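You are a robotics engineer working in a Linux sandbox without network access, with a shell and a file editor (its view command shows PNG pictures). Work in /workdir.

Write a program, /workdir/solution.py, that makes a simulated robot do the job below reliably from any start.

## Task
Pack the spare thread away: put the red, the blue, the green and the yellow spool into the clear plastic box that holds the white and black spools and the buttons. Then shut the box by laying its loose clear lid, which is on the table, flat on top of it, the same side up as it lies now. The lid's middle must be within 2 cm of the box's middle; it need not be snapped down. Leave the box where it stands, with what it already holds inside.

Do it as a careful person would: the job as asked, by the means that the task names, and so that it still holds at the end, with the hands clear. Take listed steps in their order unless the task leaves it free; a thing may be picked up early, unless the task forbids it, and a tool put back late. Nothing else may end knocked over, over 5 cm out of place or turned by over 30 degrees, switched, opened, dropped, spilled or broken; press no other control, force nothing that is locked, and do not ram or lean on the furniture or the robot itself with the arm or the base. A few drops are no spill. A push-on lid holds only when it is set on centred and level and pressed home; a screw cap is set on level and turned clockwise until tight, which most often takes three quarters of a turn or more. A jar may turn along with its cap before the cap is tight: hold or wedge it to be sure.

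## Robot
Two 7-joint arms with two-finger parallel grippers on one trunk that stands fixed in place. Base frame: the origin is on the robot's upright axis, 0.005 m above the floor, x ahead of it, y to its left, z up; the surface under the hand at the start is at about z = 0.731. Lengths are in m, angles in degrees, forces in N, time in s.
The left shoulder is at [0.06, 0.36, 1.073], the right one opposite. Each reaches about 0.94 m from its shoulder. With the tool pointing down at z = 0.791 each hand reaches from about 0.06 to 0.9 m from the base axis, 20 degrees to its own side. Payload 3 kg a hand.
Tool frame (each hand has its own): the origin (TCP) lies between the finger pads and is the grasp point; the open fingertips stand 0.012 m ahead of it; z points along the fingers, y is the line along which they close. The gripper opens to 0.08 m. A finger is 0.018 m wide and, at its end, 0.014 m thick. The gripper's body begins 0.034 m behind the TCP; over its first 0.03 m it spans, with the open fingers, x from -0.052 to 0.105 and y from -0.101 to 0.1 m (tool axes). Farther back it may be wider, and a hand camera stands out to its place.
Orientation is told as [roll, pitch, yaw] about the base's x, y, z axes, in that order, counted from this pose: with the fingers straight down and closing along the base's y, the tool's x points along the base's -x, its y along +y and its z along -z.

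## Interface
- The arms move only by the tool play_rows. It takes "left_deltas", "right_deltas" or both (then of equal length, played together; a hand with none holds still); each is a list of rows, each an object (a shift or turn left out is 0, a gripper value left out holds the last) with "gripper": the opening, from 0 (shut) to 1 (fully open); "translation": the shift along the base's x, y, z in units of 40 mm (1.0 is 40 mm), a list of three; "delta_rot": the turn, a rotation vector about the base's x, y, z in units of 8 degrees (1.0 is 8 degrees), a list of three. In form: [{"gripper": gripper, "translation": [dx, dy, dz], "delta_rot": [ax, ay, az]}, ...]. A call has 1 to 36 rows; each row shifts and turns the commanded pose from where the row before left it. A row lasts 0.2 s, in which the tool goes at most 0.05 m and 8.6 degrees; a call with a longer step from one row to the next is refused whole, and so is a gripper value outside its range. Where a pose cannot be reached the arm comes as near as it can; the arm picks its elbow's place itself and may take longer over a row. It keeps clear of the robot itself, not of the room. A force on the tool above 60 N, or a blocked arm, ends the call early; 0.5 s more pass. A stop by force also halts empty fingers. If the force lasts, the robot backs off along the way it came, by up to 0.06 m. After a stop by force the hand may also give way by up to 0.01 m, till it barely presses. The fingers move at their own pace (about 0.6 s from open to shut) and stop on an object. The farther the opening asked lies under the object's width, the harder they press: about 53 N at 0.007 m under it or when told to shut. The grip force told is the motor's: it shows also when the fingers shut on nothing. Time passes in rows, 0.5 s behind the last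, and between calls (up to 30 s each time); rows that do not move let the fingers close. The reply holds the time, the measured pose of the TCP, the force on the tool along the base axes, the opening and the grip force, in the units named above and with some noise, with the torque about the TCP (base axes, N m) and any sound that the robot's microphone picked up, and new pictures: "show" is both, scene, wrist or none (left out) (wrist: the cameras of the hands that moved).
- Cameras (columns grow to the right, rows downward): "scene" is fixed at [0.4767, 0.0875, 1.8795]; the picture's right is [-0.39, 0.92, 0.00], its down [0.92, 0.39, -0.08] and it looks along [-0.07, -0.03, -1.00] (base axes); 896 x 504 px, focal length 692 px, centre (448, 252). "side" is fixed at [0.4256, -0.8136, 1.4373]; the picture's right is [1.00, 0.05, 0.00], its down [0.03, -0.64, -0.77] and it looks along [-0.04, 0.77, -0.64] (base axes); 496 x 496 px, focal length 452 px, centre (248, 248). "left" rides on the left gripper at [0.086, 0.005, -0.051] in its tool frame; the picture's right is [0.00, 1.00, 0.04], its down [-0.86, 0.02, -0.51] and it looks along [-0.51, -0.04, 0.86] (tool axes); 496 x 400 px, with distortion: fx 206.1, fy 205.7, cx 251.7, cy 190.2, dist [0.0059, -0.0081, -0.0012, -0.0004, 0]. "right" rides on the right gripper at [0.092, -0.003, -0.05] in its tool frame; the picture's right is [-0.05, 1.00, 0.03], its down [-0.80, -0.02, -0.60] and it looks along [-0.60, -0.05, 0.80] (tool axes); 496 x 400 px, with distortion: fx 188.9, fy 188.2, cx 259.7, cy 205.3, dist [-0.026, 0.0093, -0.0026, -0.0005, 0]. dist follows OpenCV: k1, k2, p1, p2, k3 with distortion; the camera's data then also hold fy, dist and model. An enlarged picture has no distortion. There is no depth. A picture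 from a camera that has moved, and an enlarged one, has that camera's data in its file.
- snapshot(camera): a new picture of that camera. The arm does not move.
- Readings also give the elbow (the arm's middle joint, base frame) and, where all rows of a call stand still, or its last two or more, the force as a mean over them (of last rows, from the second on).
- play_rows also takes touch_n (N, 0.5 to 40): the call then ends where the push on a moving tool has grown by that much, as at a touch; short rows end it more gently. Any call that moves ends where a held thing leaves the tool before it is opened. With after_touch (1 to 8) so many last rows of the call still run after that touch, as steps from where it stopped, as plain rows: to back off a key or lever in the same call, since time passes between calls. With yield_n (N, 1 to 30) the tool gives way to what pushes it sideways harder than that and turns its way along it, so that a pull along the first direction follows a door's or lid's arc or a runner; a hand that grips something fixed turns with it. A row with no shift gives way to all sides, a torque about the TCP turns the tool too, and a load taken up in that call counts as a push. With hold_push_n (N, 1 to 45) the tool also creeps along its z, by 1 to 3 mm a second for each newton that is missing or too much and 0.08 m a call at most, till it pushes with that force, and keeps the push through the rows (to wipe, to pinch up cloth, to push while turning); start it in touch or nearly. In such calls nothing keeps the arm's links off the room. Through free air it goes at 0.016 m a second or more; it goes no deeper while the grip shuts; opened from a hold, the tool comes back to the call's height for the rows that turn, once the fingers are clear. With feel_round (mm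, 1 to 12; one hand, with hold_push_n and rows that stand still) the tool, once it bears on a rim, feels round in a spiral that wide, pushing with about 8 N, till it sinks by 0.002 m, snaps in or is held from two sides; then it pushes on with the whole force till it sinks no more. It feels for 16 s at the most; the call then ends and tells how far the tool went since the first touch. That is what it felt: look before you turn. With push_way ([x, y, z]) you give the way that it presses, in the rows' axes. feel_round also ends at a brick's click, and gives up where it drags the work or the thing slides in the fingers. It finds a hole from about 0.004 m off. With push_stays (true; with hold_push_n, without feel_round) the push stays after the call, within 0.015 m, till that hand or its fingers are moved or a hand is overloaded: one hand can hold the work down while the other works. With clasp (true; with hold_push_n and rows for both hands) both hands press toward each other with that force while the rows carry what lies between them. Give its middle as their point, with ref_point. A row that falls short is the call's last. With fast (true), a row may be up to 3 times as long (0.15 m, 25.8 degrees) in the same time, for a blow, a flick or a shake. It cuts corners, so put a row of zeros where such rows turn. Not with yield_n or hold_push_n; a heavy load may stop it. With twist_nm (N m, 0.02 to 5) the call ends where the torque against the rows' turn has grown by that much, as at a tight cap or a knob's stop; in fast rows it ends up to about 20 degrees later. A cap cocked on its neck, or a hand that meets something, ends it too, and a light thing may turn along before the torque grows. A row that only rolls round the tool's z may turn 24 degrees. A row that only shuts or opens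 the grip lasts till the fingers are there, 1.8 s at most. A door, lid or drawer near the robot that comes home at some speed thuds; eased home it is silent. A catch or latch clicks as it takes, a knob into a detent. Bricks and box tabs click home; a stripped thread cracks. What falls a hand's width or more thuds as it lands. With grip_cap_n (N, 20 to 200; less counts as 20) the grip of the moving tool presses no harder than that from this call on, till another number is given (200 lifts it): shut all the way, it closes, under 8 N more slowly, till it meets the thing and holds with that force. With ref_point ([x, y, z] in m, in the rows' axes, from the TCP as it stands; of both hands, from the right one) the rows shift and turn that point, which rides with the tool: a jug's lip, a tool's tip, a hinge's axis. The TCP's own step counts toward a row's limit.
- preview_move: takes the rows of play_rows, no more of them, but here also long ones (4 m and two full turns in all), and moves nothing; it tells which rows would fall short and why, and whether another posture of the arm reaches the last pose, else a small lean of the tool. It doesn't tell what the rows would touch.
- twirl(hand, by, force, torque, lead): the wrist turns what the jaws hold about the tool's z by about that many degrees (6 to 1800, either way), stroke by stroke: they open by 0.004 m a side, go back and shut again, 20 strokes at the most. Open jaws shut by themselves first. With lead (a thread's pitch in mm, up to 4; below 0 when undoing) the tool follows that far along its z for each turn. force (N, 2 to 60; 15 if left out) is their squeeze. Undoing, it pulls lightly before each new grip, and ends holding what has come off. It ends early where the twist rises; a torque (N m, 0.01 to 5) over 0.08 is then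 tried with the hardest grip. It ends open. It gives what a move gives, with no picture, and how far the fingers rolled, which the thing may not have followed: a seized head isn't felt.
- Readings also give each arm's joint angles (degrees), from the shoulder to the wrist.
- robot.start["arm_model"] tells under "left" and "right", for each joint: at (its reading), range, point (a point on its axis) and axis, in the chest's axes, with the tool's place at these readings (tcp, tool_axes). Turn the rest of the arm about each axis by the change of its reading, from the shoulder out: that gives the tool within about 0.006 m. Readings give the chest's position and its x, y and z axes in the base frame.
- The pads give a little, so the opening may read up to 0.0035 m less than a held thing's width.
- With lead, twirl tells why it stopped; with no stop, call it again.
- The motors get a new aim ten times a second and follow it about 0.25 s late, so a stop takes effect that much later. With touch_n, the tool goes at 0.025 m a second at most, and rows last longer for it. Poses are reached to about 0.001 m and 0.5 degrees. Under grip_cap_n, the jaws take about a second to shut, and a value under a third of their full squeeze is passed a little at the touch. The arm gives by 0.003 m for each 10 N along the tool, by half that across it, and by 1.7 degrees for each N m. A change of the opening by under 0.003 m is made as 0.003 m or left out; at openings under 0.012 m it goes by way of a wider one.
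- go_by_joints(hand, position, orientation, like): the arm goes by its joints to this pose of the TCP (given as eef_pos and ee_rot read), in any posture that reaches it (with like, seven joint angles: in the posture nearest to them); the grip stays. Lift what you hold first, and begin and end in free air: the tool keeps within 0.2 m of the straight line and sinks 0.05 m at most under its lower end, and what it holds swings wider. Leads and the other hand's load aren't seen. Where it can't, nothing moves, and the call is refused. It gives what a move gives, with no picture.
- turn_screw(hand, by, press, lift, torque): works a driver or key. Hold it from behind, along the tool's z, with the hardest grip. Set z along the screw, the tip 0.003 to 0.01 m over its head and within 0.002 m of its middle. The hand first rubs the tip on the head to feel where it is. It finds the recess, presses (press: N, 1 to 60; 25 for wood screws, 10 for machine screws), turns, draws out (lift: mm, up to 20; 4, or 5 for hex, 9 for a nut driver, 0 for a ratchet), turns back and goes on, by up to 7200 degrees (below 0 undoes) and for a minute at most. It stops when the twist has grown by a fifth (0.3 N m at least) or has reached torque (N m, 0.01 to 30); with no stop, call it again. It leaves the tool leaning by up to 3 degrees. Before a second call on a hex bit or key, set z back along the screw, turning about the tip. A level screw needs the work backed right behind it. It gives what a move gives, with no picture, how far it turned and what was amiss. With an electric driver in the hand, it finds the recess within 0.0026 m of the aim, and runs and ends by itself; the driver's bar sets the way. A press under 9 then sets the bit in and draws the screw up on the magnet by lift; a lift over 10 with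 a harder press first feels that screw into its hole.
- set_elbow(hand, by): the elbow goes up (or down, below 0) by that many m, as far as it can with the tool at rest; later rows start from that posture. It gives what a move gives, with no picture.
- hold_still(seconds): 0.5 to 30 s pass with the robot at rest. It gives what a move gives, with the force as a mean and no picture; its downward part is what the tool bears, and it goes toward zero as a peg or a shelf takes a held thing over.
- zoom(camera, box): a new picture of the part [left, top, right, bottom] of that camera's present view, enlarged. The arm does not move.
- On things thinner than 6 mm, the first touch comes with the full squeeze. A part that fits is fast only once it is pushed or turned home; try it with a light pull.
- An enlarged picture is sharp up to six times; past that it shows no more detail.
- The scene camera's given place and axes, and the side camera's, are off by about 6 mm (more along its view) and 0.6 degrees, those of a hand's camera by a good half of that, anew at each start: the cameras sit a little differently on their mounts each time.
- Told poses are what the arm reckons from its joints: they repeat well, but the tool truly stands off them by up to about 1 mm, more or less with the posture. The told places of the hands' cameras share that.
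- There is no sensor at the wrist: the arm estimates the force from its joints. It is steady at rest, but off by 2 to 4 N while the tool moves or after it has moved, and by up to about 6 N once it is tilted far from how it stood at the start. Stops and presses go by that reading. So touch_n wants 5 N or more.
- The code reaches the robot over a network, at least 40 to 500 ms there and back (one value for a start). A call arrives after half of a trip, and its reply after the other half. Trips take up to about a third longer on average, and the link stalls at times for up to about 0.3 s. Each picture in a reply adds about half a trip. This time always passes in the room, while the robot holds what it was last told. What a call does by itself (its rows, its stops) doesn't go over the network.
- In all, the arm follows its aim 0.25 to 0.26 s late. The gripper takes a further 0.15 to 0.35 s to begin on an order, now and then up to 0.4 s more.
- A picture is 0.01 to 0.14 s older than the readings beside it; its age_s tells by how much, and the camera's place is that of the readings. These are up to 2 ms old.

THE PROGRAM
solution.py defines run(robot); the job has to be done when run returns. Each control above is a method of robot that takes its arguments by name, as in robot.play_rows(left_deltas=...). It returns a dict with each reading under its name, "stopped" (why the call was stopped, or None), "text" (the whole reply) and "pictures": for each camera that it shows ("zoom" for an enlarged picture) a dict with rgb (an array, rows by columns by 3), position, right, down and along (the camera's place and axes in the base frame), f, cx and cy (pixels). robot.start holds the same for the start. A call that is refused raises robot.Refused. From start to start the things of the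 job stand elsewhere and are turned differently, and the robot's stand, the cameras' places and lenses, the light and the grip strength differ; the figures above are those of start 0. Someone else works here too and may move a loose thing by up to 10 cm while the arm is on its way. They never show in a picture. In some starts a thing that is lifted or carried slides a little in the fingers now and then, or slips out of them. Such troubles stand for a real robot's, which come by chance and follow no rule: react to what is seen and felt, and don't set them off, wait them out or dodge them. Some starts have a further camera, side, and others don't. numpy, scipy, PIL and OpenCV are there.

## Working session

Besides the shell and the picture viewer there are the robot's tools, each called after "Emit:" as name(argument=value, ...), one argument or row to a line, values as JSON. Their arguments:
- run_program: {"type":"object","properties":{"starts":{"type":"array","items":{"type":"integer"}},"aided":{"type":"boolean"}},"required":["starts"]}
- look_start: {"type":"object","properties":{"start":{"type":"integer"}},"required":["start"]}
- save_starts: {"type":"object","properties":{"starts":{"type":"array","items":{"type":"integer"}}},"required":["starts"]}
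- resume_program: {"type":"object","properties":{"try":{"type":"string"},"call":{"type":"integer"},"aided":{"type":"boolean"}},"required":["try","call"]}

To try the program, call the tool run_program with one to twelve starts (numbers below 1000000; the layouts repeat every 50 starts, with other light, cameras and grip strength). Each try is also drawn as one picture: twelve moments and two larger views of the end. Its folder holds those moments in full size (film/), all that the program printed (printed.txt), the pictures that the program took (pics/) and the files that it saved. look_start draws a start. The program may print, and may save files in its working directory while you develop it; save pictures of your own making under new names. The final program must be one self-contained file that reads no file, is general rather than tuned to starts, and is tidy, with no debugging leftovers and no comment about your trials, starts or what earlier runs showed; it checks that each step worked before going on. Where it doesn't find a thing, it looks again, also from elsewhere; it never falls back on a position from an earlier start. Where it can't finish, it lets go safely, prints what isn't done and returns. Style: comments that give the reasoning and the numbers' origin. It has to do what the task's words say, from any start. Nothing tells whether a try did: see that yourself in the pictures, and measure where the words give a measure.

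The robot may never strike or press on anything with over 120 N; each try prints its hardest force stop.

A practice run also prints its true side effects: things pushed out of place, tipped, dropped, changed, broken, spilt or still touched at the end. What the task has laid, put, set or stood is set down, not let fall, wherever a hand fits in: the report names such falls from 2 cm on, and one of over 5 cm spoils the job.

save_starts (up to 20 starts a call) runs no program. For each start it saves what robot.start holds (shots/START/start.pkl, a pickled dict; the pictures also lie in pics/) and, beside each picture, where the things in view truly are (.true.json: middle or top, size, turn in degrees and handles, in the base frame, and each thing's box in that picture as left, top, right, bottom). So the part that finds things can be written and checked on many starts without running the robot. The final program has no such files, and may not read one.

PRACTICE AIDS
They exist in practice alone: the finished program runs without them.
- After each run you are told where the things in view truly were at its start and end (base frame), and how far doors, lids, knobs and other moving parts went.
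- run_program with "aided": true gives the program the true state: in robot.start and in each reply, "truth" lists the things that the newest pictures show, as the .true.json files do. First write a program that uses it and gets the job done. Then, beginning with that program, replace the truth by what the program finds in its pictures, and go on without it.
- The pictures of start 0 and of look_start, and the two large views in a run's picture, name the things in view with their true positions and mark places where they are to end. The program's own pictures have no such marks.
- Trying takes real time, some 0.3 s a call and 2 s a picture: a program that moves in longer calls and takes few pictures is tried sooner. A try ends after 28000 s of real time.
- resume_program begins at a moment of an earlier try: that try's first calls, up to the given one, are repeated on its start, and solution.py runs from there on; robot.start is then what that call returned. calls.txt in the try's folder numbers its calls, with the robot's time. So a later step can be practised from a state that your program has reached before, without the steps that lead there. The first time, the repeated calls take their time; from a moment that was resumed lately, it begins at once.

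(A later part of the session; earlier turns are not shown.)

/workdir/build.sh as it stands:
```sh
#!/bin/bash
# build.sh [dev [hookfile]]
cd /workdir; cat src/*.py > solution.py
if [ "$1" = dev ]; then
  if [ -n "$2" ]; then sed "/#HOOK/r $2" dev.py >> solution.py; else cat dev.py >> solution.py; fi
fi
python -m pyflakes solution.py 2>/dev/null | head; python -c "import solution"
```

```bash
        spots = Grid(self.box.centre, 0.13, 0.003).xy.reshape(-1, 2)
        spots = spots[self.box.distance(spots) < -radius]
        level = max(grip.place[2] + BOX_FLOOR, self.box.top - 0.031)  # the gripper's body stays 3 mm over the rim
        # The walls and their rounding at the floor take 8 mm all round, and half of that higher up.
        own = np.min([-self.box.distance(spots) - 0.008] + [self.from_spool(s, spots) for s in self.inside], 0) - radius
        bare = length(spots[:, None] - self.litter).min(1, initial=1) - radius  # the fingers pass over buttons
        standing, points = [spool for spool in self.inside if spool.axis is None], finger_points(opening)
        choices = []
        for degrees in range(-150, 151, 10):
            pose = Pose(at_height(self.box.centre, level), tool_axes(yaw_of(grip) + degrees))
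            if abs(posture(hand, pose)[1] - posture(hand, grip)[1]) > 140:
                continue  # the way there would cross the last joint's stop
            xy, tips = spots[:, None] + (points @ pose.axes.T)[:, :2], points[:, 2] > -0.01
            room = np.min([own, -self.box.distance(xy).max(1) - 0.004]
                          + [self.from_spool(spool, xy[:, tips]).min(1) for spool in standing], 0)
            merit = (3 * np.minimum(room, 0.008) + np.minimum(room, bare + 0.003)  # knocking things matters most
                     - 3 * self.strain(hand, pose) - 0.002 * awkwardness(hand, pose) - 1e-5 * abs(degrees))
            choices.append((merit.max(), Pose(at_height(spots[merit.argmax()], level), pose.axes)))
        return max(choices, key=itemgetter(0))[1]

    def fault(self, hand, pose):
        """By how much an open hand lacks 6 mm of room, or reach, there or on its way down past the shoulder."""
        passing = at_level(pose, max(pose.place[2], SHOULDER[hand][2] - 0.207))
        return max(0.006 - self.clearance(pose, OPEN), 0) + max(self.strain(hand, pose), strain(hand, passing))

    def clasp_fault(self, lid):
        return sum(self.fault(hand, pose) for hand, pose in clasp_poses(lid).items())

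    def best_push(self, lid):
        """The first push, as (hand, from, to), of the shortest slide to a place where both hands get at the lid.
        None where no slide helps. Sideways the lid only goes away from the robot, as the table ends on its side.
        A push counts as 3 cm of sliding, and a millimetre of lacking room as 2 cm."""
        def push(at, axis, distance):
            if distance == 0:
                return 0, None
            run_up = 0.016  # about as in the clasp
            way = at_height(turn2(lid.yaw)[:, axis], 0.0) * (distance + run_up * np.sign(distance))
            choices = []
            for hand, lean in product(HANDS, (2, -35)):  # leaning over the lid, a hand needs no room beside it
                begin = edge_pose(at, axis + 2 * (distance > 0), run_up, lean)
                fault = self.fault(hand, begin) + self.fault(hand, shifted(begin, way))
                choices.append((0.03 + abs(distance) + 20 * fault + 0.002 * awkwardness(hand, begin),
                                (hand, begin, shifted(begin, way))))
            return min(choices, key=itemgetter(0))

        along, across = turn2(lid.yaw).T
        plans = []
        for sideways in np.sign(across[0]) * np.arange(7) / 100:
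            halfway = lid.moved(lid.centre + sideways * across)
            first = push(lid, 1, sideways)
            for lengthways in np.arange(-16, 21) / 100:
                second = push(halfway, 0, lengthways)
                fault = self.clasp_fault(lid.moved(halfway.centre + lengthways * along))
                # Sideways counts more, because the table's clutter begins there.
                plans.append((first[0] + second[0] + 2 * abs(sideways) + 20 * fault, first[1] or second[1]))
        return min(plans, key=itemgetter(0))[1]

    def crowds_box(self, lid):
        """Whether there is less room between lid and box than two fingers' widths."""
        points = Grid(lid.centre, 0.15, 0.004).xy
        return self.box.distance(points[lid.distance(points) < 0]).min() < 0.036

    def best_drag(self, lid):
        """(hand, pose, shift) that draws the lid along the table, off the box, with the fingertips on its middle."""
        way = np.array([0.01, np.copysign(0.06, lid.centre[1] - self.box.centre[1]), 0])
        poses = [Pose(at_height(lid.centre, lid.top + 0.012), tool_axes(yaw)) for yaw in range(0, 360, 10)]

        def cost(hand, pose):  # side by side as seen from the box, both fingers touch a lid that leans on it
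            in_line = abs((lid.centre - self.box.centre) @ pose.axes[:2, 1])
            return (self.fault(hand, pose) + self.fault(hand, shifted(pose, way)) + 0.05 * in_line
                    + 0.001 * awkwardness(hand, pose))

        return *min(product(HANDS, poses), key=lambda choice: cost(*choice)), way

    def lid_path(self, lid):
        """Twelve stations, 2 cm higher than the rim, from the lid's place to the box's. The lid may turn either way,
        and the way bows out from the robot as far as the right arm needs to pass its own shoulder."""
        def path(degrees, bow):
            return [lid.moved(lid.centre + t * (self.box.centre - lid.centre) + [bow * np.sin(np.pi * t ** 0.6), 0],
                              lid.yaw + t * degrees, self.box.top + 0.02) for t in np.linspace(0, 1, 12)]

        def cost(degrees, bow):  # going left, the arms swing that way by themselves
            strains = [self.strain(*held) for at in path(degrees, bow) for held in clasp_poses(at, 0).items()]
            return 10 * sum(strains) + abs(bow - max(0.45 - lid.centre[0], 0)) + abs(degrees - 25) / 1000

        least = (self.box.yaw - lid.yaw) % 180
        return path(*min(product((least, least - 180), np.arange(0, 0.17, 0.02)), key=lambda choice: cost(*choice)))

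E
cat > src/h_job.py <<'E'

# --------------------------------------------------------------------- job

class Job:
    """The job's steps. Each can be begun again after a Trouble, whatever state that left."""

    def __init__(self, robot):
        self.arms = Arms(robot)
        self.room = Room(self.arms.unreached)
        self.tried = []  # spools as they were seen before each attempt to take one
        self.held = None  # the hand that has a spool and the pose in which it took it
        self.open_box = None  # the box, its spools and the views of them, as last seen without the lid
        self.slides = 0  # of the lid on the table
        self.lid_was_lifted = self.lid_slipped = False
        self.doubted_box = None  # the box as it was known when it didn't show under the carried lid

    # ------------------------------------------------------------- looking

    def survey(self):
        """Find the table's height and the cameras' mounting errors from the wood's grain."""
        arms = self.arms
        arms.park(*HANDS)
        places = {hand: np.array([WORK_X, 0.31 * SIDE[hand]]) for hand in HANDS}
        scene, guesses = arms.look("scene"), []
        for hand in HANDS:  # from the height at which the hands park, as the table's isn't known yet
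            arms.fly(hand, viewing_pose(at_height(places[hand], 0.8), 0.4, 0, 25))
            guesses.append(rough_table_height(scene, arms.look(hand), places[hand]))
        z = max(guesses, key=itemgetter(1))[0]
        if not 0.62 < z < 0.92:  # a work table's height, with twice the stated variation
            raise Trouble("the table top wasn't made out")
        arms.free_air = z + 0.2  # over the box even with a spool in the fingers and a dip of 5 cm on the way
        arms.park(*HANDS)
        tiles = [arms.look("scene", np.array([WORK_X, y, z]), 0.2) for y in (0.36, 0, -0.36)]
        pairs = []
        for hand, own_tiles in zip(HANDS, (tiles[:2], tiles[1:])):
            # Turning the hand between pictures tells a mount's error from an error in the height.
            for yaw, pitch in ((0, 25), (50, 0), (-60, 20), (-125, 0)):
                arms.fly(hand, viewing_pose(at_height(places[hand], z), 0.33, SIDE[hand] * yaw, pitch))
                view = arms.look(hand)
                pairs += [(view, tile, places[hand]) for tile in own_tiles]
            arms.park(hand)
        self.room.table, agreeing = calibrate(pairs, arms.mounts, z)
        if np.reshape(agreeing, (2, -1)).sum(1).min() < 40:  # several ties for each of a hand's six unknowns
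            for mount in arms.mounts.values():
                mount[:] = 0
            raise Trouble("the cameras don't agree on the table top")

    def overhead_views(self, hand, target, height, radius, offsets=(-0.045, 0.045)):
        """Pictures from straight above a place. Two that are a little apart have their glare in different spots.
        The camera looks about 30 degrees in from the tool's z, so the hand leans by that much."""
        self.arms.park(OTHER[hand])
        poses = [camera_at(target + height * UP, tool_axes(yaw, 30)) for yaw in range(0, 360, 15)]
        pose = min(poses, key=lambda pose: awkwardness(hand, pose))
        views = []
        for offset in offsets:
            self.arms.fly(hand, shifted(pose, offset * pose.axes[:, 1]))
            views.append(self.arms.look(hand, target, radius))
        return views

    def lookouts(self, enlarged):
        """Views of the table as (view, middle, reach): the scene camera's first, then the hands'."""
        self.arms.park(*HANDS)
        if enlarged:
            for y in (0.36, 0, -0.36):
                place = np.array([WORK_X, y, self.room.table])
                yield self.arms.look("scene", place, 0.25), place, 0.3
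        else:
            yield self.arms.look("scene"), (WORK_X, 0), (0.34, 0.75)
        for y in (0.4, 0.13, -0.13, -0.4):
            place = np.array([WORK_X, y, self.room.table])
            yield self.overhead_views("left" if y > 0 else "right", place, 0.42, 0.3, [0])[0], place, 0.33

    def box_views(self, box):
        return self.overhead_views("left", at_height(box.centre, box.top), 0.28, 0.18)

    def inspect_box(self, guess):
        """Measure the box and what it holds from above. Tells whether it is there, with spools in it."""
        room = self.room
        views = self.box_views(guess)
        box = clear_thing_near(guess, views, BOX_LENGTHS)
        if box is None:
            return False
        floor, height = room.table + BOX_FLOOR, room.spool_height or SPOOL_HEIGHT * box.size
        grid, carried = Grid(box.centre, 0.16, 0.001), [spool.colour for spool in self.tried]
        first, second = (spools_in(view, grid, floor, height, carried) for view in views)
        inside = []
        for spool in sorted(first + second + dark_spools(views, grid, floor + height, SPOOL_RADIUS * height),
                            key=lambda spool: spool.axis is not None):
            twice = any(other.colour == spool.colour if spool.colour else length(other.xy - spool.xy) < 0.015
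                        for other in inside)
            if box.distance(spool.xy) < -0.01 and not twice:  # a spool's middle gets no nearer to the wall
                inside.append(spool)
        if not inside:
            return False
        if room.spool_height is None:
            in_first = [spool for spool in first if box.distance(spool.xy) < 0]
            height = meeting_height(views, in_first, second, floor + height) - floor
        room.box, room.inside, room.spool_height, room.litter = box, inside, height, litter_in(box, views, 0.014)[0]
        self.open_box = box, inside, views
        return True

    def find_box(self):
        for view, middle, reach in self.lookouts(enlarged=False):
            found = clear_candidates(view, Grid(middle, reach, 0.003), BOX, BOX_LENGTHS[1::2], self.room.table)
            if any(self.inspect_box(slab) for slab, dark in found[:3] if dark > SOMETHING_DARK):
                return
        raise Trouble("the box wasn't found")

    def box_in_place(self, camera):
        """Whether a spool that stood in the box shows within half its radius of where it stood."""
        room = self.room
        top = room.table + BOX_FLOOR + room.spool_height
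        view = self.arms.look(camera, at_height(room.box.centre, top), 0.13)
        seen = standing_spools(view, Grid(room.box.centre, 0.13, 0.001), top, SPOOL_RADIUS * room.spool_height)
        return any(length(spool.xy - known.xy) < 0.007 for spool in seen for known in room.inside)

    def note_spools(self, view, middle, reach, expected=()):
        """Bring the list of spools that are still to be packed up to date. Gives those seen."""
        room = self.room
        seen = [spool for spool in spools_in(view, Grid(middle, reach, 0.001), room.table, room.spool_height, expected)
                if spool.colour in room.missing() and room.box.distance(spool.xy) > 0]
        room.outside = [spool for spool in room.outside if not near(spool, seen, 0.03)] + seen
        return seen

    def next_spool(self):
        """A spool to pack. What merely looks like one fails the close look and so goes to the back of the queue."""
        room = self.room

        def attempts(spool):
            return len(near(spool, self.tried, 0.02))

        if not any(spool.axis is None for spool in room.outside):
            for count, lookout in enumerate(self.lookouts(enlarged=True), 1):
                self.note_spools(*lookout)
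                # Two views at least, so that a spool's neighbours are known too.
                if count >= 2 and any(attempts(spool) < 2 for spool in room.outside):
                    break
        if not room.outside:
            raise Trouble("no spool was found")
        return min(room.outside, key=lambda spool: (attempts(spool), spool.axis is not None))

    # -------------------------------------------------------------- spools

    def reach_for(self, spool):
        """Bring open fingers to just over a spool, looking twice on the way down, as it may have been moved."""
        arms, room = self.arms, self.room
        reach = 0.13  # the 10 cm by which it may have been moved, and its own size
        for _ in range(4):
            hand, grip, width = room.best_grip(spool)
            arms.park(OTHER[hand])
            arms.fly(hand, shifted(grip, 0.1 * UP))
            arms.fingers(hand, width + TAKING_PLAY)
            # At the second look the hand's shadow hides part of a lying spool's outline.
            for above, expected in ((0.1, []), (0.04, [] if spool.axis is None else [spool.colour])):
                arms.move({hand: shifted(grip, above * UP)}, step=0.02)
                middle = at_height(spool.xy, room.table + room.spool_height / 2)
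                seen = near(spool, self.note_spools(arms.look(hand, middle, 0.075), middle, reach, expected), reach)
                if not seen:
                    raise Trouble(f"the {spool.colour} spool isn't where it was seen")
                before, spool = spool, min(seen, key=lambda other: length(other.xy - middle[:2]))
                if not same_lie(before, spool):
                    break
                grip = shifted(grip, at_height(spool.xy - before.xy, 0.0))
            else:
                arms.move({hand: shifted(grip, 0.035 * UP)})  # the fingertips about 1 cm over its top
                return spool, hand, grip, width
        raise Trouble(f"the {spool.colour} spool doesn't stay in place")

    def set_down(self, hand, pose):
        """Lower a spool till it stands. It may have slid down in the fingers, so the last 20 mm are felt."""
        arms = self.arms
        arms.lower({hand: shifted(pose, 0.02 * UP)})
        arms.feel(hand, shifted(pose, -0.003 * UP))
        arms.fingers(hand, arms.gap(hand) + RELEASE_PLAY)
        self.held = None
        arms.move({hand: shifted(arms.aim[hand], 0.04 * UP)}, step=0.008)

    def put_back(self):
        """A spool that is still in the fingers after a failed step goes back to where it came from."""
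        if self.held:
            hand, grip = self.held
            self.arms.rest()  # empty fingers need time to shut
            if self.arms.gap(hand) > SPOOL_RADIUS * self.room.spool_height:
                self.arms.park(OTHER[hand])
                self.arms.fly(hand, shifted(grip, 0.1 * UP))
                self.set_down(hand, grip)
            self.held = None

    def pack(self, spool):
        arms, room = self.arms, self.room
        self.tried.append(spool)
        spool, hand, grip, width = self.reach_for(spool)
        radius = room.spool_height * (SPOOL_RADIUS if spool.axis is None else 0.53)  # lying: about half its diagonal
        if arms.feel(hand, grip) > 0.007:
            raise Trouble(f"the fingers met something on their way to the {spool.colour} spool")
        arms.move({hand: grip})
        arms.fingers(hand, 0)
        if abs(arms.gap(hand) - width) > 0.007:  # twice what the pads give
            arms.fingers(hand, max(arms.gap(hand), width) + 0.015)
            raise Trouble(f"the grip missed the {spool.colour} spool")
        self.held = hand, grip
        spot = room.best_spot(hand, grip, radius, width + RELEASE_PLAY)
        carry = grip.place[2] + room.box.top - room.table + 0.02  # the spool's foot 2 cm over the rim
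        arms.move({hand: at_level(grip, carry)}, step=0.02)
        arms.move({hand: at_level(spot, carry)})
        if not self.box_in_place(hand):
            self.find_box()
            spot = room.best_spot(hand, grip, radius, width + RELEASE_PLAY)
            arms.park(OTHER[hand])
            arms.fly(hand, at_level(spot, carry))
        if arms.gap(hand) < width / 2:
            raise Trouble(f"the {spool.colour} spool slipped out")
        self.set_down(hand, spot)

    def pack_spools(self):
        room = self.room
        self.put_back()
        room.outside = []
        self.find_box()
        while room.missing():
            missing = len(room.missing())
            spool = self.next_spool()
            self.pack(spool)
            if not self.inspect_box(room.box) or len(room.missing()) >= missing:
                raise Trouble(f"the {spool.colour} spool doesn't show in the box")
            room.outside = [other for other in room.outside if other.colour in room.missing()]

    # ----------------------------------------------------------------- lid

    def find_lid(self):
        """The lid on the table, with its side 0 to the left."""
        room, size = self.room, LID_TO_BOX * self.room.box.size
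        for view, middle, reach in self.lookouts(enlarged=False):
            found = clear_candidates(view, Grid(middle, reach, 0.003), LID, [size], room.table)
            found.sort(key=lambda candidate: candidate[1] > SOMETHING_DARK)
            for guess in [slab for slab, _ in found if room.box.distance(slab.centre) > 0.04][:3]:
                hand = "left" if guess.centre[1] > 0 else "right"
                views = self.overhead_views(hand, at_height(guess.centre, guess.top), 0.3, 0.18)
                lid = clear_thing_near(guess, views, size + 0.003 * np.arange(-2, 3))
                # A tray may have the same outline, but isn't bare. The margin leaves out what overhangs the table.
                if lid and litter_in(lid, views, 0.035)[1] < 0.25:
                    return lid.moved(lid.centre, lid.yaw % 180)
                if self.lid_slipped and room.crowds_box(guess) and litter_in(guess, views, 0.035)[1] < 0.05:
                    return guess  # it leans on the box, so the close views don't agree on its outline
        raise Trouble("the lid wasn't found")

    def touch_table(self, hand, pose):
        """Feel for the table beside the thin lid. Gives the shift with which the fingertips just graze it."""
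        arms = self.arms
        arms.lower({hand: shifted(pose, 0.013 * UP)})  # still 4 mm higher than the lid
        above = arms.feel(hand, shifted(pose, -0.004 * UP), step=0.0005) - 0.004  # slowly, as nothing cushions it
        if above > 0.004:  # about half the lid's thickness
            raise Trouble("a finger came down on the lid or on something else")
        if above < -0.003:  # no touch: the fingers are beyond the table's edge and have to pass over it
            above = 0.001
        arms.move({hand: shifted(pose, above * UP)})
        return above * UP

    def approach_lid(self, hand, pose):
        """Bring one open hand to where a slide of the lid begins."""
        if self.slides >= 6:  # two or three make room; if twice as many don't, more may do harm
            raise Trouble("sliding doesn't bring the lid where both hands get at it")
        self.arms.park(OTHER[hand])
        self.arms.fingers(hand, OPEN)
        self.arms.fly(hand, pose)
        self.slides += 1

    def push_lid(self, hand, begin, end):
        """Push its edge with the fingertips 1 mm over the table, and back off so as not to lift it on the way up."""
        self.approach_lid(hand, shifted(begin, 0.055 * UP))
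        level = self.touch_table(hand, begin) + 0.001 * UP
        back = 0.012 * (begin.place - end.place) / length(begin.place - end.place)
        for pose in (begin, end, shifted(end, back)):
            self.arms.move({hand: shifted(pose, level)}, step=0.006)

    def drag_lid(self, hand, pose, way):
        """The pads grip the lid better than the table does. Keeping the push up, they follow a leaning lid down."""
        arms = self.arms
        self.approach_lid(hand, at_level(pose, self.room.box.top + 0.05))
        arms.feel(hand, shifted(pose, -0.003 * UP))
        arms.move({hand: shifted(arms.aim[hand], way)}, step=0.002, hold_push_n=8)  # twice the estimate's error
        arms.aim[hand] = arms.pose(hand)

    def reach_round(self, lid):
        """Set both hands down beside the lid, looking twice on the way, as it may have been moved.
        Gives each hand's shift from the level of the lid's foot to the one at which it can close in."""
        arms, box, beside = self.arms, self.room.box, clasp_poses(lid)
        arms.park("left")  # it may have to reach over the right hand, so it comes second
        for hand in reversed(HANDS):
            arms.fingers(hand, OPEN)
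            arms.fly(hand, shifted(beside[hand], 0.19 * UP))
        if lid.foot > box.foot:
            # It lies askew on the box. A hand has to stay over the rim, but an end that sticks out hangs lower.
            level = {hand: UP * (0.003 if box.distance(pose.place[:2]) < 0.02 else -0.003)
                     for hand, pose in clasp_poses(lid, 0).items()}
            arms.lower({hand: shifted(pose, level[hand]) for hand, pose in beside.items()})
            return level
        for above in (0.14, 0.055):
            arms.move({hand: shifted(pose, above * UP) for hand, pose in beside.items()}, step=0.02)
            seen = lid_around(lid, [arms.look(hand, at_height(lid.centre, lid.top), 0.17) for hand in HANDS])
            if not (seen and seen.is_at(lid, 0.009)):  # that leaves the fingers 5 mm
                raise Trouble("the lid isn't where it was seen")
        return {hand: self.touch_table(hand, pose) for hand, pose in beside.items()}

    def squeeze(self, lid, idle):
        """The force with which the hands press the lid between them."""
        push = {hand: (self.arms.force(hand) - idle[hand])[:2] @ turn2(lid.yaw)[:, 0] for hand in HANDS}
        return (push["left"] - push["right"]) / 2

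    def check_box_under_lid(self):
        """The arms hide much of the box now. If the same doubt has proved wrong before, that was the reason."""
        box = self.room.box
        if not any(self.box_in_place(camera) for camera in self.arms.mounts):
            doubted, self.doubted_box = self.doubted_box, box
            if doubted is None or length(doubted.centre - box.centre) > 0.005:
                raise Trouble("the box doesn't show under the lid")

    def carry_lid(self, lid, level):
        """Clasp the lid between the hands that are beside it, and bring it down on the box."""
        arms, room = self.arms, self.room
        arms.rest()
        idle = {hand: arms.force(hand) for hand in HANDS}

        def hold(at, out, step):
            arms.move({hand: shifted(pose, level[hand]) for hand, pose in clasp_poses(at, out).items()}, step, 2)

        # The arms give by 1.5 mm for each 10 N, and the wrists by about as much again.
        for out in np.arange(-0.004, -0.0095, -0.001):
            hold(lid, out, 0.002)
            if self.squeeze(lid, idle) > CLASP_FORCE:
                break
        else:
            raise Trouble("the lid isn't between the hands")
        self.lid_was_lifted = True
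        passed = [lid]
        try:
            for at in room.lid_path(lid):
                hold(at, out, 0.007)  # slowly, so that the arms stay in step
                passed.append(at)
                if self.squeeze(at, idle) < 0.4 * CLASP_FORCE:
                    raise Trouble("the lid slipped")
            self.check_box_under_lid()
        except Trouble:
            if self.squeeze(passed[-1], idle) > 4:  # over the estimate's error, so still held: back the way it came
                for at in reversed(passed):
                    hold(at, out, 0.005)
            raise
        # The two arms don't give alike under the squeeze, so go by where they are.
        astray = np.mean([arms.pose(hand).place - arms.aim[hand].place for hand in HANDS], 0)
        for above in (0.008, -0.002):  # till the skirt has gone 2 mm over the rim, or rests on it
            hold(passed[-1].moved(passed[-1].centre - astray[:2], foot=room.box.top + above), out, 0.002)

    def lay_lid(self, lid):
        level = self.reach_round(lid)
        try:
            self.carry_lid(lid, level)
        finally:  # whatever happened, the hands part about as far as they closed in, so that they rise empty
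            self.arms.move({hand: shifted(pose, 0.022 * at_height(pose.axes[:, 0], 0.0))
                            for hand, pose in self.arms.aim.items()}, step=0.002)

    def lid_on_box(self):
        """The lid if it lies on the box in any way, else None. It may have nudged the box, so the box is followed."""
        room, (box, inside, before) = self.room, self.open_box
        views = self.box_views(box)
        shift = drift(inside, room.table + BOX_FLOOR + room.spool_height, before, views)
        room.box, room.inside = box.moved(box.centre + shift), [spool._replace(xy=spool.xy + shift) for spool in inside]
        return lid_around(Slab(LID, room.box.centre, box.yaw, LID_TO_BOX * box.size, box.top - 0.002), views, before)

    def close_box(self):
        """Look, take the next step that the lid needs, and look again."""
        room = self.room
        for _ in range(9):  # enough for all slides, the laying, a correction and the last look
            if self.lid_was_lifted:
                lid = self.lid_on_box()
                if lid and lid.is_at(room.box, 0.011):  # leaves room for the measuring error within the task's 2 cm
                    return
                if lid:
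                    self.lay_lid(lid.moved(lid.centre, lid.yaw % 180))
                    continue
                self.pack_spools()  # the lid didn't get there, so make sure of the box and what it holds
                self.lid_was_lifted, self.lid_slipped = False, True
            lid = self.find_lid()
            if room.crowds_box(lid):
                self.drag_lid(*room.best_drag(lid))
            elif push := room.best_push(lid):
                self.push_lid(*push)
            else:
                self.lay_lid(lid)
        raise Trouble("the lid doesn't go where it should")


def run(robot):
    job = Job(robot)

    def attempt(step, times):
        for _ in range(times):
            try:
                step()
                return True
            except (Trouble, robot.Refused) as trouble:
                print("Looking again:", trouble)
        return False

    if not (attempt(job.survey, 3) and attempt(job.pack_spools, 3 * len(THREADS))):
        print(f"Not done: these spools aren't in the box: {', '.join(job.room.missing())}. The box is still open.")
    elif not attempt(job.close_box, 8):
        print("Not done: the spools are in the box, but the lid doesn't lie on it as it should.")
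    attempt(job.put_back, 2)
    attempt(lambda: job.arms.park(*HANDS), 2)
E
awk 'length>120{print FILENAME": "FNR": "length}' src/*.py; ./build.sh; python -m pycodestyle --max-line-length=120 solution.py 2>&1 | head; wc -l solution.py; grep -n -B3 '^# -----' solution.py | head -70; ./build.sh dev
```

```text
python3.13: No module named pycodestyle
1319 solution.py
54-THREADS = {"red": (-30, 82, 0.3), "blue": (215, 85, 0.17), "green": (115, 85, 0.17), "yellow": (58, 47, 0.52)}
55-
56-
57:# ---------------------------------------------------------------- geometry
--
150-        return cv2.remap(rgb, pixels, None, cv2.INTER_LINEAR, borderMode=cv2.BORDER_REPLICATE), self.shows(pixels)
151-
152-
153:# ------------------------------------------------------------- calibration
--
221-    return x[-1], agreeing
222-
223-
224:# ------------------------------------------------------------------ colour
--
250-    return (off_hue < hue_slack) & (share > palest) & (share < 1.7) & (rgb.mean(-1) > 0.5 * wood.mean())
251-
252-
253:# ------------------------------------------------- the clear box and its lid
--
411-    match, lid = next(found, (0, None))
412-    return lid if match > 0.55 else None  # over half the outline: fingers or the box may hide the rest
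413-
414:# ------------------------------------------------------------------ spools
--
554-    return grid.xy[litter], litter.sum() / inside.sum()
555-
556-
557:# -------------------------------------------------------------------- arms
--
729-        return View(self.robot.zoom(camera=camera, box=[int(v) for v in box])["pictures"]["zoom"], self.mounts[camera])
730-
731-
732:# ---------------------------------------------------------------- planning
--
909-        return path(*min(product((least, least - 180), np.arange(0, 0.17, 0.02)), key=lambda choice: cost(*choice)))
910-
911-
912:# --------------------------------------------------------------------- job
```

```bash
cd /workdir && echo >> src/d_clear.py && ./build.sh dev
```

```text
(no output)
```

Emit:
run_program(
  starts=[151,153,156,158,161,167,168,170,171,177],
)

```text
start 151: the program ran to its end; ended at 451 s after 242 calls; force stops 0; side effects: none; picture: runs/026_start151/film.png
truly, at the start (base frame, m): thread spool middle [0.432, 0.376, 0.827], turned -69.0 degrees; clear sewing box middle [0.482, -0.062, 0.842], turned 78.0 degrees; thread spool middle [0.626, 0.388, 0.827], turned -62.0 degrees; thread spool middle [0.47, 0.183, 0.827], turned -169.0 degrees; thread spool middle [0.563, 0.375, 0.827], turned 37.0 degrees; sewing box lid middle [0.414, -0.395, 0.807], turned -94.0 degrees; thread spool middle [0.51, -0.11, 0.832], turned 78.0 degrees; thread spool middle [0.462, -0.057, 0.832], turned 78.0 degrees; coat button middle [0.523, -0.022, 0.809], turned 78.0 degrees; small steel dish middle [0.748, -0.131, 0.818], turned -46.0 degrees; coat button middle [0.53, 0.012, 0.809], turned 78.0 degrees; black test lead plug middle [0.72, -0.336, 0.842], turned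 -94.0 degrees; coat button middle [0.476, -0.012, 0.809], turned 78.0 degrees; coat button middle [0.483, 0.022, 0.809], turned 78.0 degrees; red test lead plug middle [0.717, -0.37, 0.842], turned -94.0 degrees; cross-head screwdriver middle [0.736, 0.014, 0.808], turned -15.0 degrees
truly, at the end (base frame, m): thread spool middle [0.457, -0.135, 0.832], turned -128.0 degrees; clear sewing box middle [0.482, -0.061, 0.842], turned 78.0 degrees; thread spool middle [0.444, 0.0, 0.832], turned -33.0 degrees; thread spool middle [0.455, -0.098, 0.832], turned -170.0 degrees; thread spool middle [0.499, -0.048, 0.832], turned 87.0 degrees; sewing box lid middle [0.482, -0.061, 0.883], turned -101.0 degrees
truly, parts that move: kitchen scale tare button slides from 0 (shut) to 2 (open) mm: -0 at the start, -0 to -0 on the way, -0 at the end; multimeter dial turns from 0 (shut) to 100 (open) degrees: 0 at the start, 0 to 0 on the way, 0 at the end

start 153: the program ran to its end; ended at 514 s after 242 calls; force stops 0; side effects: none; picture: runs/026_start153/film.png
truly, at the start (base frame, m): thread spool middle [0.333, 0.326, 0.851], turned -84.0 degrees; clear sewing box middle [0.415, 0.029, 0.863], turned -9.0 degrees; thread spool middle [0.424, 0.441, 0.851], turned 151.0 degrees; thread spool middle [0.355, 0.413, 0.851], turned -48.0 degrees; thread spool middle [0.544, 0.237, 0.851], turned 26.0 degrees; sewing box lid middle [0.333, -0.352, 0.827], turned -94.0 degrees; thread spool middle [0.419, 0.05, 0.855], turned -9.0 degrees; thread spool middle [0.367, -0.001, 0.855], turned -9.0 degrees; coat button middle [0.501, 0.031, 0.828], turned -9.0 degrees; coat button middle [0.466, 0.037, 0.828], turned -9.0 degrees; coat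 button middle [0.493, -0.016, 0.828], turned -9.0 degrees; coat button middle [0.458, -0.011, 0.828], turned -9.0 degrees; cross-head screwdriver middle [0.666, 0.057, 0.828], turned 0.0 degrees; cleaning brush middle [0.666, 0.01, 0.831], turned -2.0 degrees; star screwdriver middle [0.688, 0.109, 0.828], turned -3.0 degrees; flat screwdriver middle [0.69, 0.139, 0.828], turned 0.0 degrees
truly, at the end (base frame, m): thread spool middle [0.347, 0.05, 0.855], turned -45.0 degrees; clear sewing box middle [0.416, 0.03, 0.863], turned -9.0 degrees; thread spool middle [0.368, 0.089, 0.855], turned 81.0 degrees; thread spool middle [0.43, 0.013, 0.855], turned -68.0 degrees; thread spool middle [0.48, 0.07, 0.855], turned -14.0 degrees; sewing box lid middle [0.415, 0.03, 0.904], turned -9.0 degrees
truly, parts that move: kitchen scale tare button slides from 0 (shut) to 2 (open) mm: -0 at the start, -0 to -0 on the way, -0 at the end; multimeter dial turns from 0 (shut) to 100 (open) degrees: 0 at the start, 0 to 0 on the way, 0 at the end

start 156: the program ran to its end; ended at 502 s after 256 calls; force stops 0; side effects: none; picture: runs/026_start156/film.png
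truly, at the start (base frame, m): thread spool middle [0.445, 0.387, 0.814], turned 133.0 degrees; clear sewing box middle [0.408, -0.016, 0.827], turned -122.0 degrees; thread spool middle [0.39, 0.492, 0.814], turned -162.0 degrees; thread spool middle [0.374, 0.257, 0.814], turned 41.0 degrees; thread spool middle [0.528, 0.24, 0.814], turned -7.0 degrees; sewing box lid middle [0.34, -0.333, 0.793], turned -94.0 degrees; thread spool middle [0.426, -0.026, 0.818], turned -122.0 degrees; thread spool middle [0.4, 0.038, 0.818], turned -122.0 degrees; coat button middle [0.397, -0.063, 0.794], turned -122.0 degrees; coat button middle [0.358, -0.039, 0.794], turned -122.0 degrees; coat button middle [0.379, -0.092, 0.794], turned -122.0 degrees; coat button middle [0.34, -0.067, 0.794], turned -122.0 degrees; scrap tray middle [0.648, 0.399, 0.804], turned -119.0 degrees; scrap circuit board middle [0.649, 0.4, 0.794], turned -119.0 degrees; scrap circuit board middle [0.621, 0.349, 0.794], turned -119.0 degrees; scrap circuit board middle [0.676, 0.45, 0.794], turned -119.0 degrees
truly, at the end (base frame, m): thread spool middle [0.387, -0.004, 0.818], turned 103.0 degrees; clear sewing box middle [0.409, -0.017, 0.827], turned -122.0 degrees; thread spool middle [0.452, 0.042, 0.818], turned 88.0 degrees; thread spool middle [0.445, 0.008, 0.818], turned 33.0 degrees; thread spool middle [0.42, -0.085, 0.818], turned 13.0 degrees; sewing box lid middle [0.407, -0.016, 0.869], turned -122.0 degrees
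truly, parts that move: kitchen scale tare button slides from 0 (shut) to 2 (open) mm: -0 at the start, -0 to -0 on the way, -0 at the end; multimeter dial turns from 0 (shut) to 100 (open) degrees: 0 at the start, 0 to 0 on the way, 0 at the end; soldering station switch turns from 0 (shut) to 16 (open) degrees: -0 at the start, -0 to -0 on the way, -0 at the end

start 158: the program ran to its end; ended at 422 s after 237 calls; force stops 0; side effects: none; picture: runs/026_start158/film.png
truly, at the start (base frame, m): thread spool middle [0.46, 0.266, 0.748], turned 23.0 degrees; clear sewing box middle [0.429, -0.068, 0.761], turned 7.0 degrees; thread spool middle [0.542, 0.268, 0.748], turned 18.0 degrees; thread spool middle [0.529, 0.325, 0.748], turned -12.0 degrees; thread spool middle [0.503, 0.217, 0.748], turned -22.0 degrees; sewing box lid middle [0.381, -0.359, 0.729], turned -89.0 degrees; lid middle [0.811, -0.08, 0.839], turned -118.0 degrees; small steel dish middle [0.674, -0.071, 0.739], turned -61.0 degrees; coat button middle [0.507, -0.087, 0.73], turned 7.0 degrees; black test lead plug middle [0.652, -0.279, 0.761], turned -89.0 degrees; coat button middle [0.501, -0.044, 0.73], turned 7.0 degrees; black test lead middle [0.698, -0.194, 0.731]; coat button middle [0.475, -0.091, 0.73], turned 7.0 degrees; isopropyl alcohol bottle middle [0.811, -0.08, 0.784], turned -118.0 degrees; coat button middle [0.47, -0.048, 0.73], turned 7.0 degrees; thread spool middle [0.426, -0.049, 0.752], turned 7.0 degrees
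truly, at the end (base frame, m): thread spool middle [0.446, -0.08, 0.752], turned 23.0 degrees; clear sewing box middle [0.428, -0.067, 0.761], turned 7.0 degrees; thread spool middle [0.452, -0.11, 0.752], turned -13.0 degrees; thread spool middle [0.366, -0.068, 0.752], turned 28.0 degrees; thread spool middle [0.377, -0.032, 0.752], turned -32.0 degrees; sewing box lid middle [0.428, -0.068, 0.798], turned 7.0 degrees
truly, parts that move: kitchen scale tare button slides from 0 (shut) to 2 (open) mm: -0 at the start, -0 to -0 on the way, -0 at the end; multimeter dial turns from 0 (shut) to 100 (open) degrees: 0 at the start, 0 to 0 on the way, 0 at the end

start 161: the program ran to its end; ended at 452 s after 239 calls; force stops 1, the hardest at 60 N; side effects: none; picture: runs/026_start161/film.png
truly, at the start (base frame, m): thread spool middle [0.429, 0.205, 0.755], turned 6.0 degrees; clear sewing box middle [0.551, -0.036, 0.769], turned 6.0 degrees; thread spool middle [0.549, 0.23, 0.755], turned -63.0 degrees; thread spool middle [0.498, 0.265, 0.755], turned 134.0 degrees; thread spool middle [0.593, 0.379, 0.755], turned 56.0 degrees; sewing box lid middle [0.505, -0.36, 0.737], turned -86.0 degrees; scrap circuit board middle [0.698, 0.29, 0.737], turned -109.0 degrees; thread spool middle [0.516, -0.073, 0.759], turned 6.0 degrees; scrap tray middle [0.716, 0.341, 0.747], turned -109.0 degrees; scrap circuit board middle [0.716, 0.342, 0.737], turned -109.0 degrees; thread spool middle [0.549, -0.016, 0.759], turned 6.0 degrees; scrap circuit board middle [0.734, 0.393, 0.737], turned -109.0 degrees; coat button middle [0.594, -0.017, 0.738], turned 6.0 degrees; coat button middle [0.598, -0.06, 0.738], turned 6.0 degrees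; flat screwdriver middle [0.763, 0.126, 0.737], turned 8.0 degrees; coat button middle [0.626, -0.013, 0.738], turned 6.0 degrees
truly, at the end (base frame, m): thread spool middle [0.49, -0.03, 0.759], turned 65.0 degrees; clear sewing box middle [0.552, -0.034, 0.769], turned 6.0 degrees; thread spool middle [0.501, 0.005, 0.759], turned -83.0 degrees; thread spool middle [0.571, -0.047, 0.759], turned 132.0 degrees; thread spool middle [0.597, 0.015, 0.759], turned 17.0 degrees; sewing box lid middle [0.552, -0.034, 0.806], turned 5.0 degrees
truly, parts that move: multimeter dial turns from 0 (shut) to 100 (open) degrees: 0 at the start, 0 to 0 on the way, 0 at the end

start 167: the program ran to its end; ended at 488 s after 241 calls; force stops 0; side effects: none; picture: runs/026_start167/film.png
truly, at the start (base frame, m): thread spool middle [0.386, 0.238, 0.735], turned 41.0 degrees; clear sewing box middle [0.471, 0.012, 0.747], turned -61.0 degrees; thread spool middle [0.533, 0.342, 0.735], turned -57.0 degrees; thread spool middle [0.501, 0.402, 0.735], turned -83.0 degrees; thread spool middle [0.455, 0.537, 0.735], turned 26.0 degrees; sewing box lid middle [0.471, -0.278, 0.717], turned -84.0 degrees; thread spool middle [0.424, 0.029, 0.739], turned -61.0 degrees; thread spool middle [0.487, 0.021, 0.739], turned -61.0 degrees; scrap tray middle [0.672, 0.425, 0.726], turned -103.0 degrees; scrap circuit board middle [0.672, 0.426, 0.717], turned -103.0 degrees; scrap circuit board middle [0.66, 0.375, 0.717], turned -103.0 degrees; coat button middle [0.467, -0.038, 0.718], turned -61.0 degrees; coat button middle [0.482, -0.065, 0.718], turned -61.0 degrees; scrap circuit board middle [0.683, 0.477, 0.717], turned -103.0 degrees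; coat button middle [0.504, -0.018, 0.718], turned -61.0 degrees; coat button middle [0.519, -0.045, 0.718], turned -61.0 degrees
truly, at the end (base frame, m): thread spool middle [0.437, 0.07, 0.739], turned 35.0 degrees; clear sewing box middle [0.468, 0.013, 0.747], turned -61.0 degrees; thread spool middle [0.489, -0.041, 0.739], turned -59.0 degrees; thread spool middle [0.463, 0.053, 0.739], turned -64.0 degrees; thread spool middle [0.469, -0.011, 0.739], turned -45.0 degrees; sewing box lid middle [0.468, 0.013, 0.783], turned -61.0 degrees
truly, parts that move: multimeter dial turns from 0 (shut) to 100 (open) degrees: 0 at the start, 0 to 0 on the way, 0 at the end; kitchen scale tare button slides from 0 (shut) to 2 (open) mm: -0 at the start, -0 to -0 on the way, -0 at the end

start 168: the program ran to its end; ended at 452 s after 246 calls; force stops 0; side effects: none; picture: runs/026_start168/film.png
truly, at the start (base frame, m): thread spool middle [0.53, 0.124, 0.823], turned 70.0 degrees; clear sewing box middle [0.673, 0.082, 0.834], turned -87.0 degrees; thread spool middle [0.546, 0.388, 0.823], turned -172.0 degrees; thread spool middle [0.561, 0.446, 0.823], turned 27.0 degrees; thread spool middle [0.662, 0.378, 0.823], turned -68.0 degrees; sewing box lid middle [0.581, -0.441, 0.8], turned -87.0 degrees; coat button middle [0.645, 0.0, 0.801], turned -87.0 degrees; coat button middle [0.643, 0.034, 0.801], turned -87.0 degrees; thread spool middle [0.634, 0.122, 0.828], turned -87.0 degrees; coat button middle [0.692, 0.002, 0.801], turned -87.0 degrees; thread spool middle [0.693, 0.083, 0.828], turned -87.0 degrees; coat button middle [0.69, 0.036, 0.801], turned -87.0 degrees
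truly, at the end (base frame, m): thread spool middle [0.715, 0.135, 0.828], turned 150.0 degrees; clear sewing box middle [0.672, 0.083, 0.834], turned -87.0 degrees; thread spool middle [0.678, 0.153, 0.828], turned 139.0 degrees; thread spool middle [0.717, 0.034, 0.828], turned 58.0 degrees; thread spool middle [0.646, 0.072, 0.828], turned -47.0 degrees; sewing box lid middle [0.672, 0.084, 0.874], turned -87.0 degrees
truly, parts that move: multimeter dial turns from 0 (shut) to 100 (open) degrees: 0 at the start, 0 to 0 on the way, 0 at the end

start 170: the program ran to its end; ended at 442 s after 239 calls; force stops 0; side effects: none; picture: runs/026_start170/film.png
truly, at the start (base frame, m): thread spool middle [0.612, 0.476, 0.751], turned 84.0 degrees; clear sewing box middle [0.509, 0.012, 0.765], turned 84.0 degrees; thread spool middle [0.536, 0.39, 0.751], turned 56.0 degrees; thread spool middle [0.474, 0.482, 0.751], turned -11.0 degrees; thread spool middle [0.528, 0.448, 0.751], turned -140.0 degrees; sewing box lid middle [0.436, -0.302, 0.733], turned -92.0 degrees; thread spool middle [0.539, -0.03, 0.755], turned 84.0 degrees; small steel dish middle [0.717, -0.051, 0.742], turned -98.0 degrees; thread spool middle [0.49, 0.014, 0.755], turned 84.0 degrees; cleaning brush middle [0.733, 0.025, 0.737], turned 2.0 degrees; coat button middle [0.543, 0.052, 0.734], turned 84.0 degrees; cross-head screwdriver middle [0.722, 0.076, 0.734], turned -13.0 degrees; coat button middle [0.546, 0.083, 0.734], turned 84.0 degrees; coat button middle [0.5, 0.056, 0.734], turned 84.0 degrees; black test lead plug middle [0.712, -0.238, 0.765], turned -92.0 degrees; coat button middle [0.503, 0.088, 0.734], turned 84.0 degrees
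truly, at the end (base frame, m): thread spool middle [0.471, 0.05, 0.755], turned 103.0 degrees; clear sewing box middle [0.512, 0.01, 0.765], turned 84.0 degrees; thread spool middle [0.488, -0.024, 0.755], turned 36.0 degrees; thread spool middle [0.496, -0.055, 0.755], turned -90.0 degrees; thread spool middle [0.526, 0.026, 0.755], turned -100.0 degrees; sewing box lid middle [0.51, 0.012, 0.805], turned -96.0 degrees
truly, parts that move: multimeter dial turns from 0 (shut) to 100 (open) degrees: 0 at the start, 0 to 0 on the way, 0 at the end; kitchen scale tare button slides from 0 (shut) to 2 (open) mm: -0 at the start, -0 to -0 on the way, -0 at the end

start 171: the program ran to its end; ended at 502 s after 261 calls; force stops 0; side effects: none; picture: runs/026_start171/film.png
truly, at the start (base frame, m): thread spool middle [0.412, 0.357, 0.76], turned -101.0 degrees; clear sewing box middle [0.51, -0.098, 0.772], turned -85.0 degrees; thread spool middle [0.432, 0.144, 0.76], turned 29.0 degrees; thread spool middle [0.408, 0.241, 0.76], turned 119.0 degrees; thread spool middle [0.561, 0.39, 0.76], turned -114.0 degrees; sewing box lid middle [0.42, -0.393, 0.74], turned -92.0 degrees; thread spool middle [0.53, -0.096, 0.763], turned -85.0 degrees; thread spool middle [0.473, -0.062, 0.763], turned -85.0 degrees; coat button middle [0.528, -0.14, 0.741], turned -85.0 degrees; coat button middle [0.485, -0.143, 0.741], turned -85.0 degrees; coat button middle [0.531, -0.172, 0.741], turned -85.0 degrees; coat button middle [0.487, -0.175, 0.741], turned -85.0 degrees; cleaning brush middle [0.708, -0.046, 0.743], turned 8.0 degrees; small steel dish middle [0.752, -0.139, 0.749], turned -105.0 degrees; cross-head screwdriver middle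 [0.748, 0.002, 0.741], turned -2.0 degrees; star screwdriver middle [0.731, 0.029, 0.741], turned -1.0 degrees
truly, at the end (base frame, m): thread spool middle [0.508, -0.027, 0.763], turned -152.0 degrees; clear sewing box middle [0.508, -0.097, 0.772], turned -85.0 degrees; thread spool middle [0.504, -0.157, 0.763], turned 30.0 degrees; thread spool middle [0.468, -0.118, 0.763], turned -170.0 degrees; thread spool middle [0.52, -0.062, 0.763], turned -123.0 degrees; sewing box lid middle [0.508, -0.098, 0.809], turned -85.0 degrees
truly, parts that move: multimeter dial turns from 0 (shut) to 100 (open) degrees: 0 at the start, 0 to 0 on the way, 0 at the end; kitchen scale tare button slides from 0 (shut) to 2 (open) mm: -0 at the start, -0 to -0 on the way, -0 at the end

start 177: the program ran to its end; ended at 498 s after 242 calls; force stops 0; side effects: none; picture: runs/026_start177/film.png
truly, at the start (base frame, m): thread spool middle [0.606, 0.316, 0.733], turned -176.0 degrees; clear sewing box middle [0.554, 0.025, 0.744], turned 99.0 degrees; thread spool middle [0.475, 0.214, 0.733], turned -129.0 degrees; thread spool middle [0.428, 0.262, 0.733], turned -39.0 degrees; thread spool middle [0.568, 0.533, 0.733], turned -56.0 degrees; sewing box lid middle [0.462, -0.26, 0.713], turned -87.0 degrees; thread spool middle [0.536, 0.022, 0.737], turned 99.0 degrees; thread spool middle [0.592, -0.007, 0.737], turned 99.0 degrees; coat button middle [0.534, 0.064, 0.714], turned 99.0 degrees; coat button middle [0.529, 0.094, 0.714], turned 99.0 degrees; coat button middle [0.575, 0.07, 0.714], turned 99.0 degrees; coat button middle [0.57, 0.101, 0.714], turned 99.0 degrees; scrap circuit board middle [0.716, 0.505, 0.714],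 turned -73.0 degrees; scrap tray middle [0.731, 0.454, 0.723], turned -73.0 degrees; scrap circuit board middle [0.731, 0.455, 0.714], turned -73.0 degrees; small steel dish middle [0.728, 0.015, 0.722], turned -70.0 degrees
truly, at the end (base frame, m): thread spool middle [0.565, 0.041, 0.737], turned 114.0 degrees; clear sewing box middle [0.555, 0.024, 0.744], turned 99.0 degrees; thread spool middle [0.553, 0.083, 0.737], turned -130.0 degrees; thread spool middle [0.547, -0.015, 0.737], turned -18.0 degrees; thread spool middle [0.565, -0.048, 0.737], turned -115.0 degrees; sewing box lid middle [0.555, 0.024, 0.779], turned -81.0 degrees
truly, parts that move: multimeter dial turns from 0 (shut) to 100 (open) degrees: 0 at the start, 0 to 0 on the way, 0 at the end; soldering station switch turns from 0 (shut) to 16 (open) degrees: -0 at the start, -0 to -0 on the way, -0 at the end; kitchen scale tare button slides from 0 (shut) to 2 (open) mm: -0 at the start, -0 to -0 on the way, -0 at the end
```

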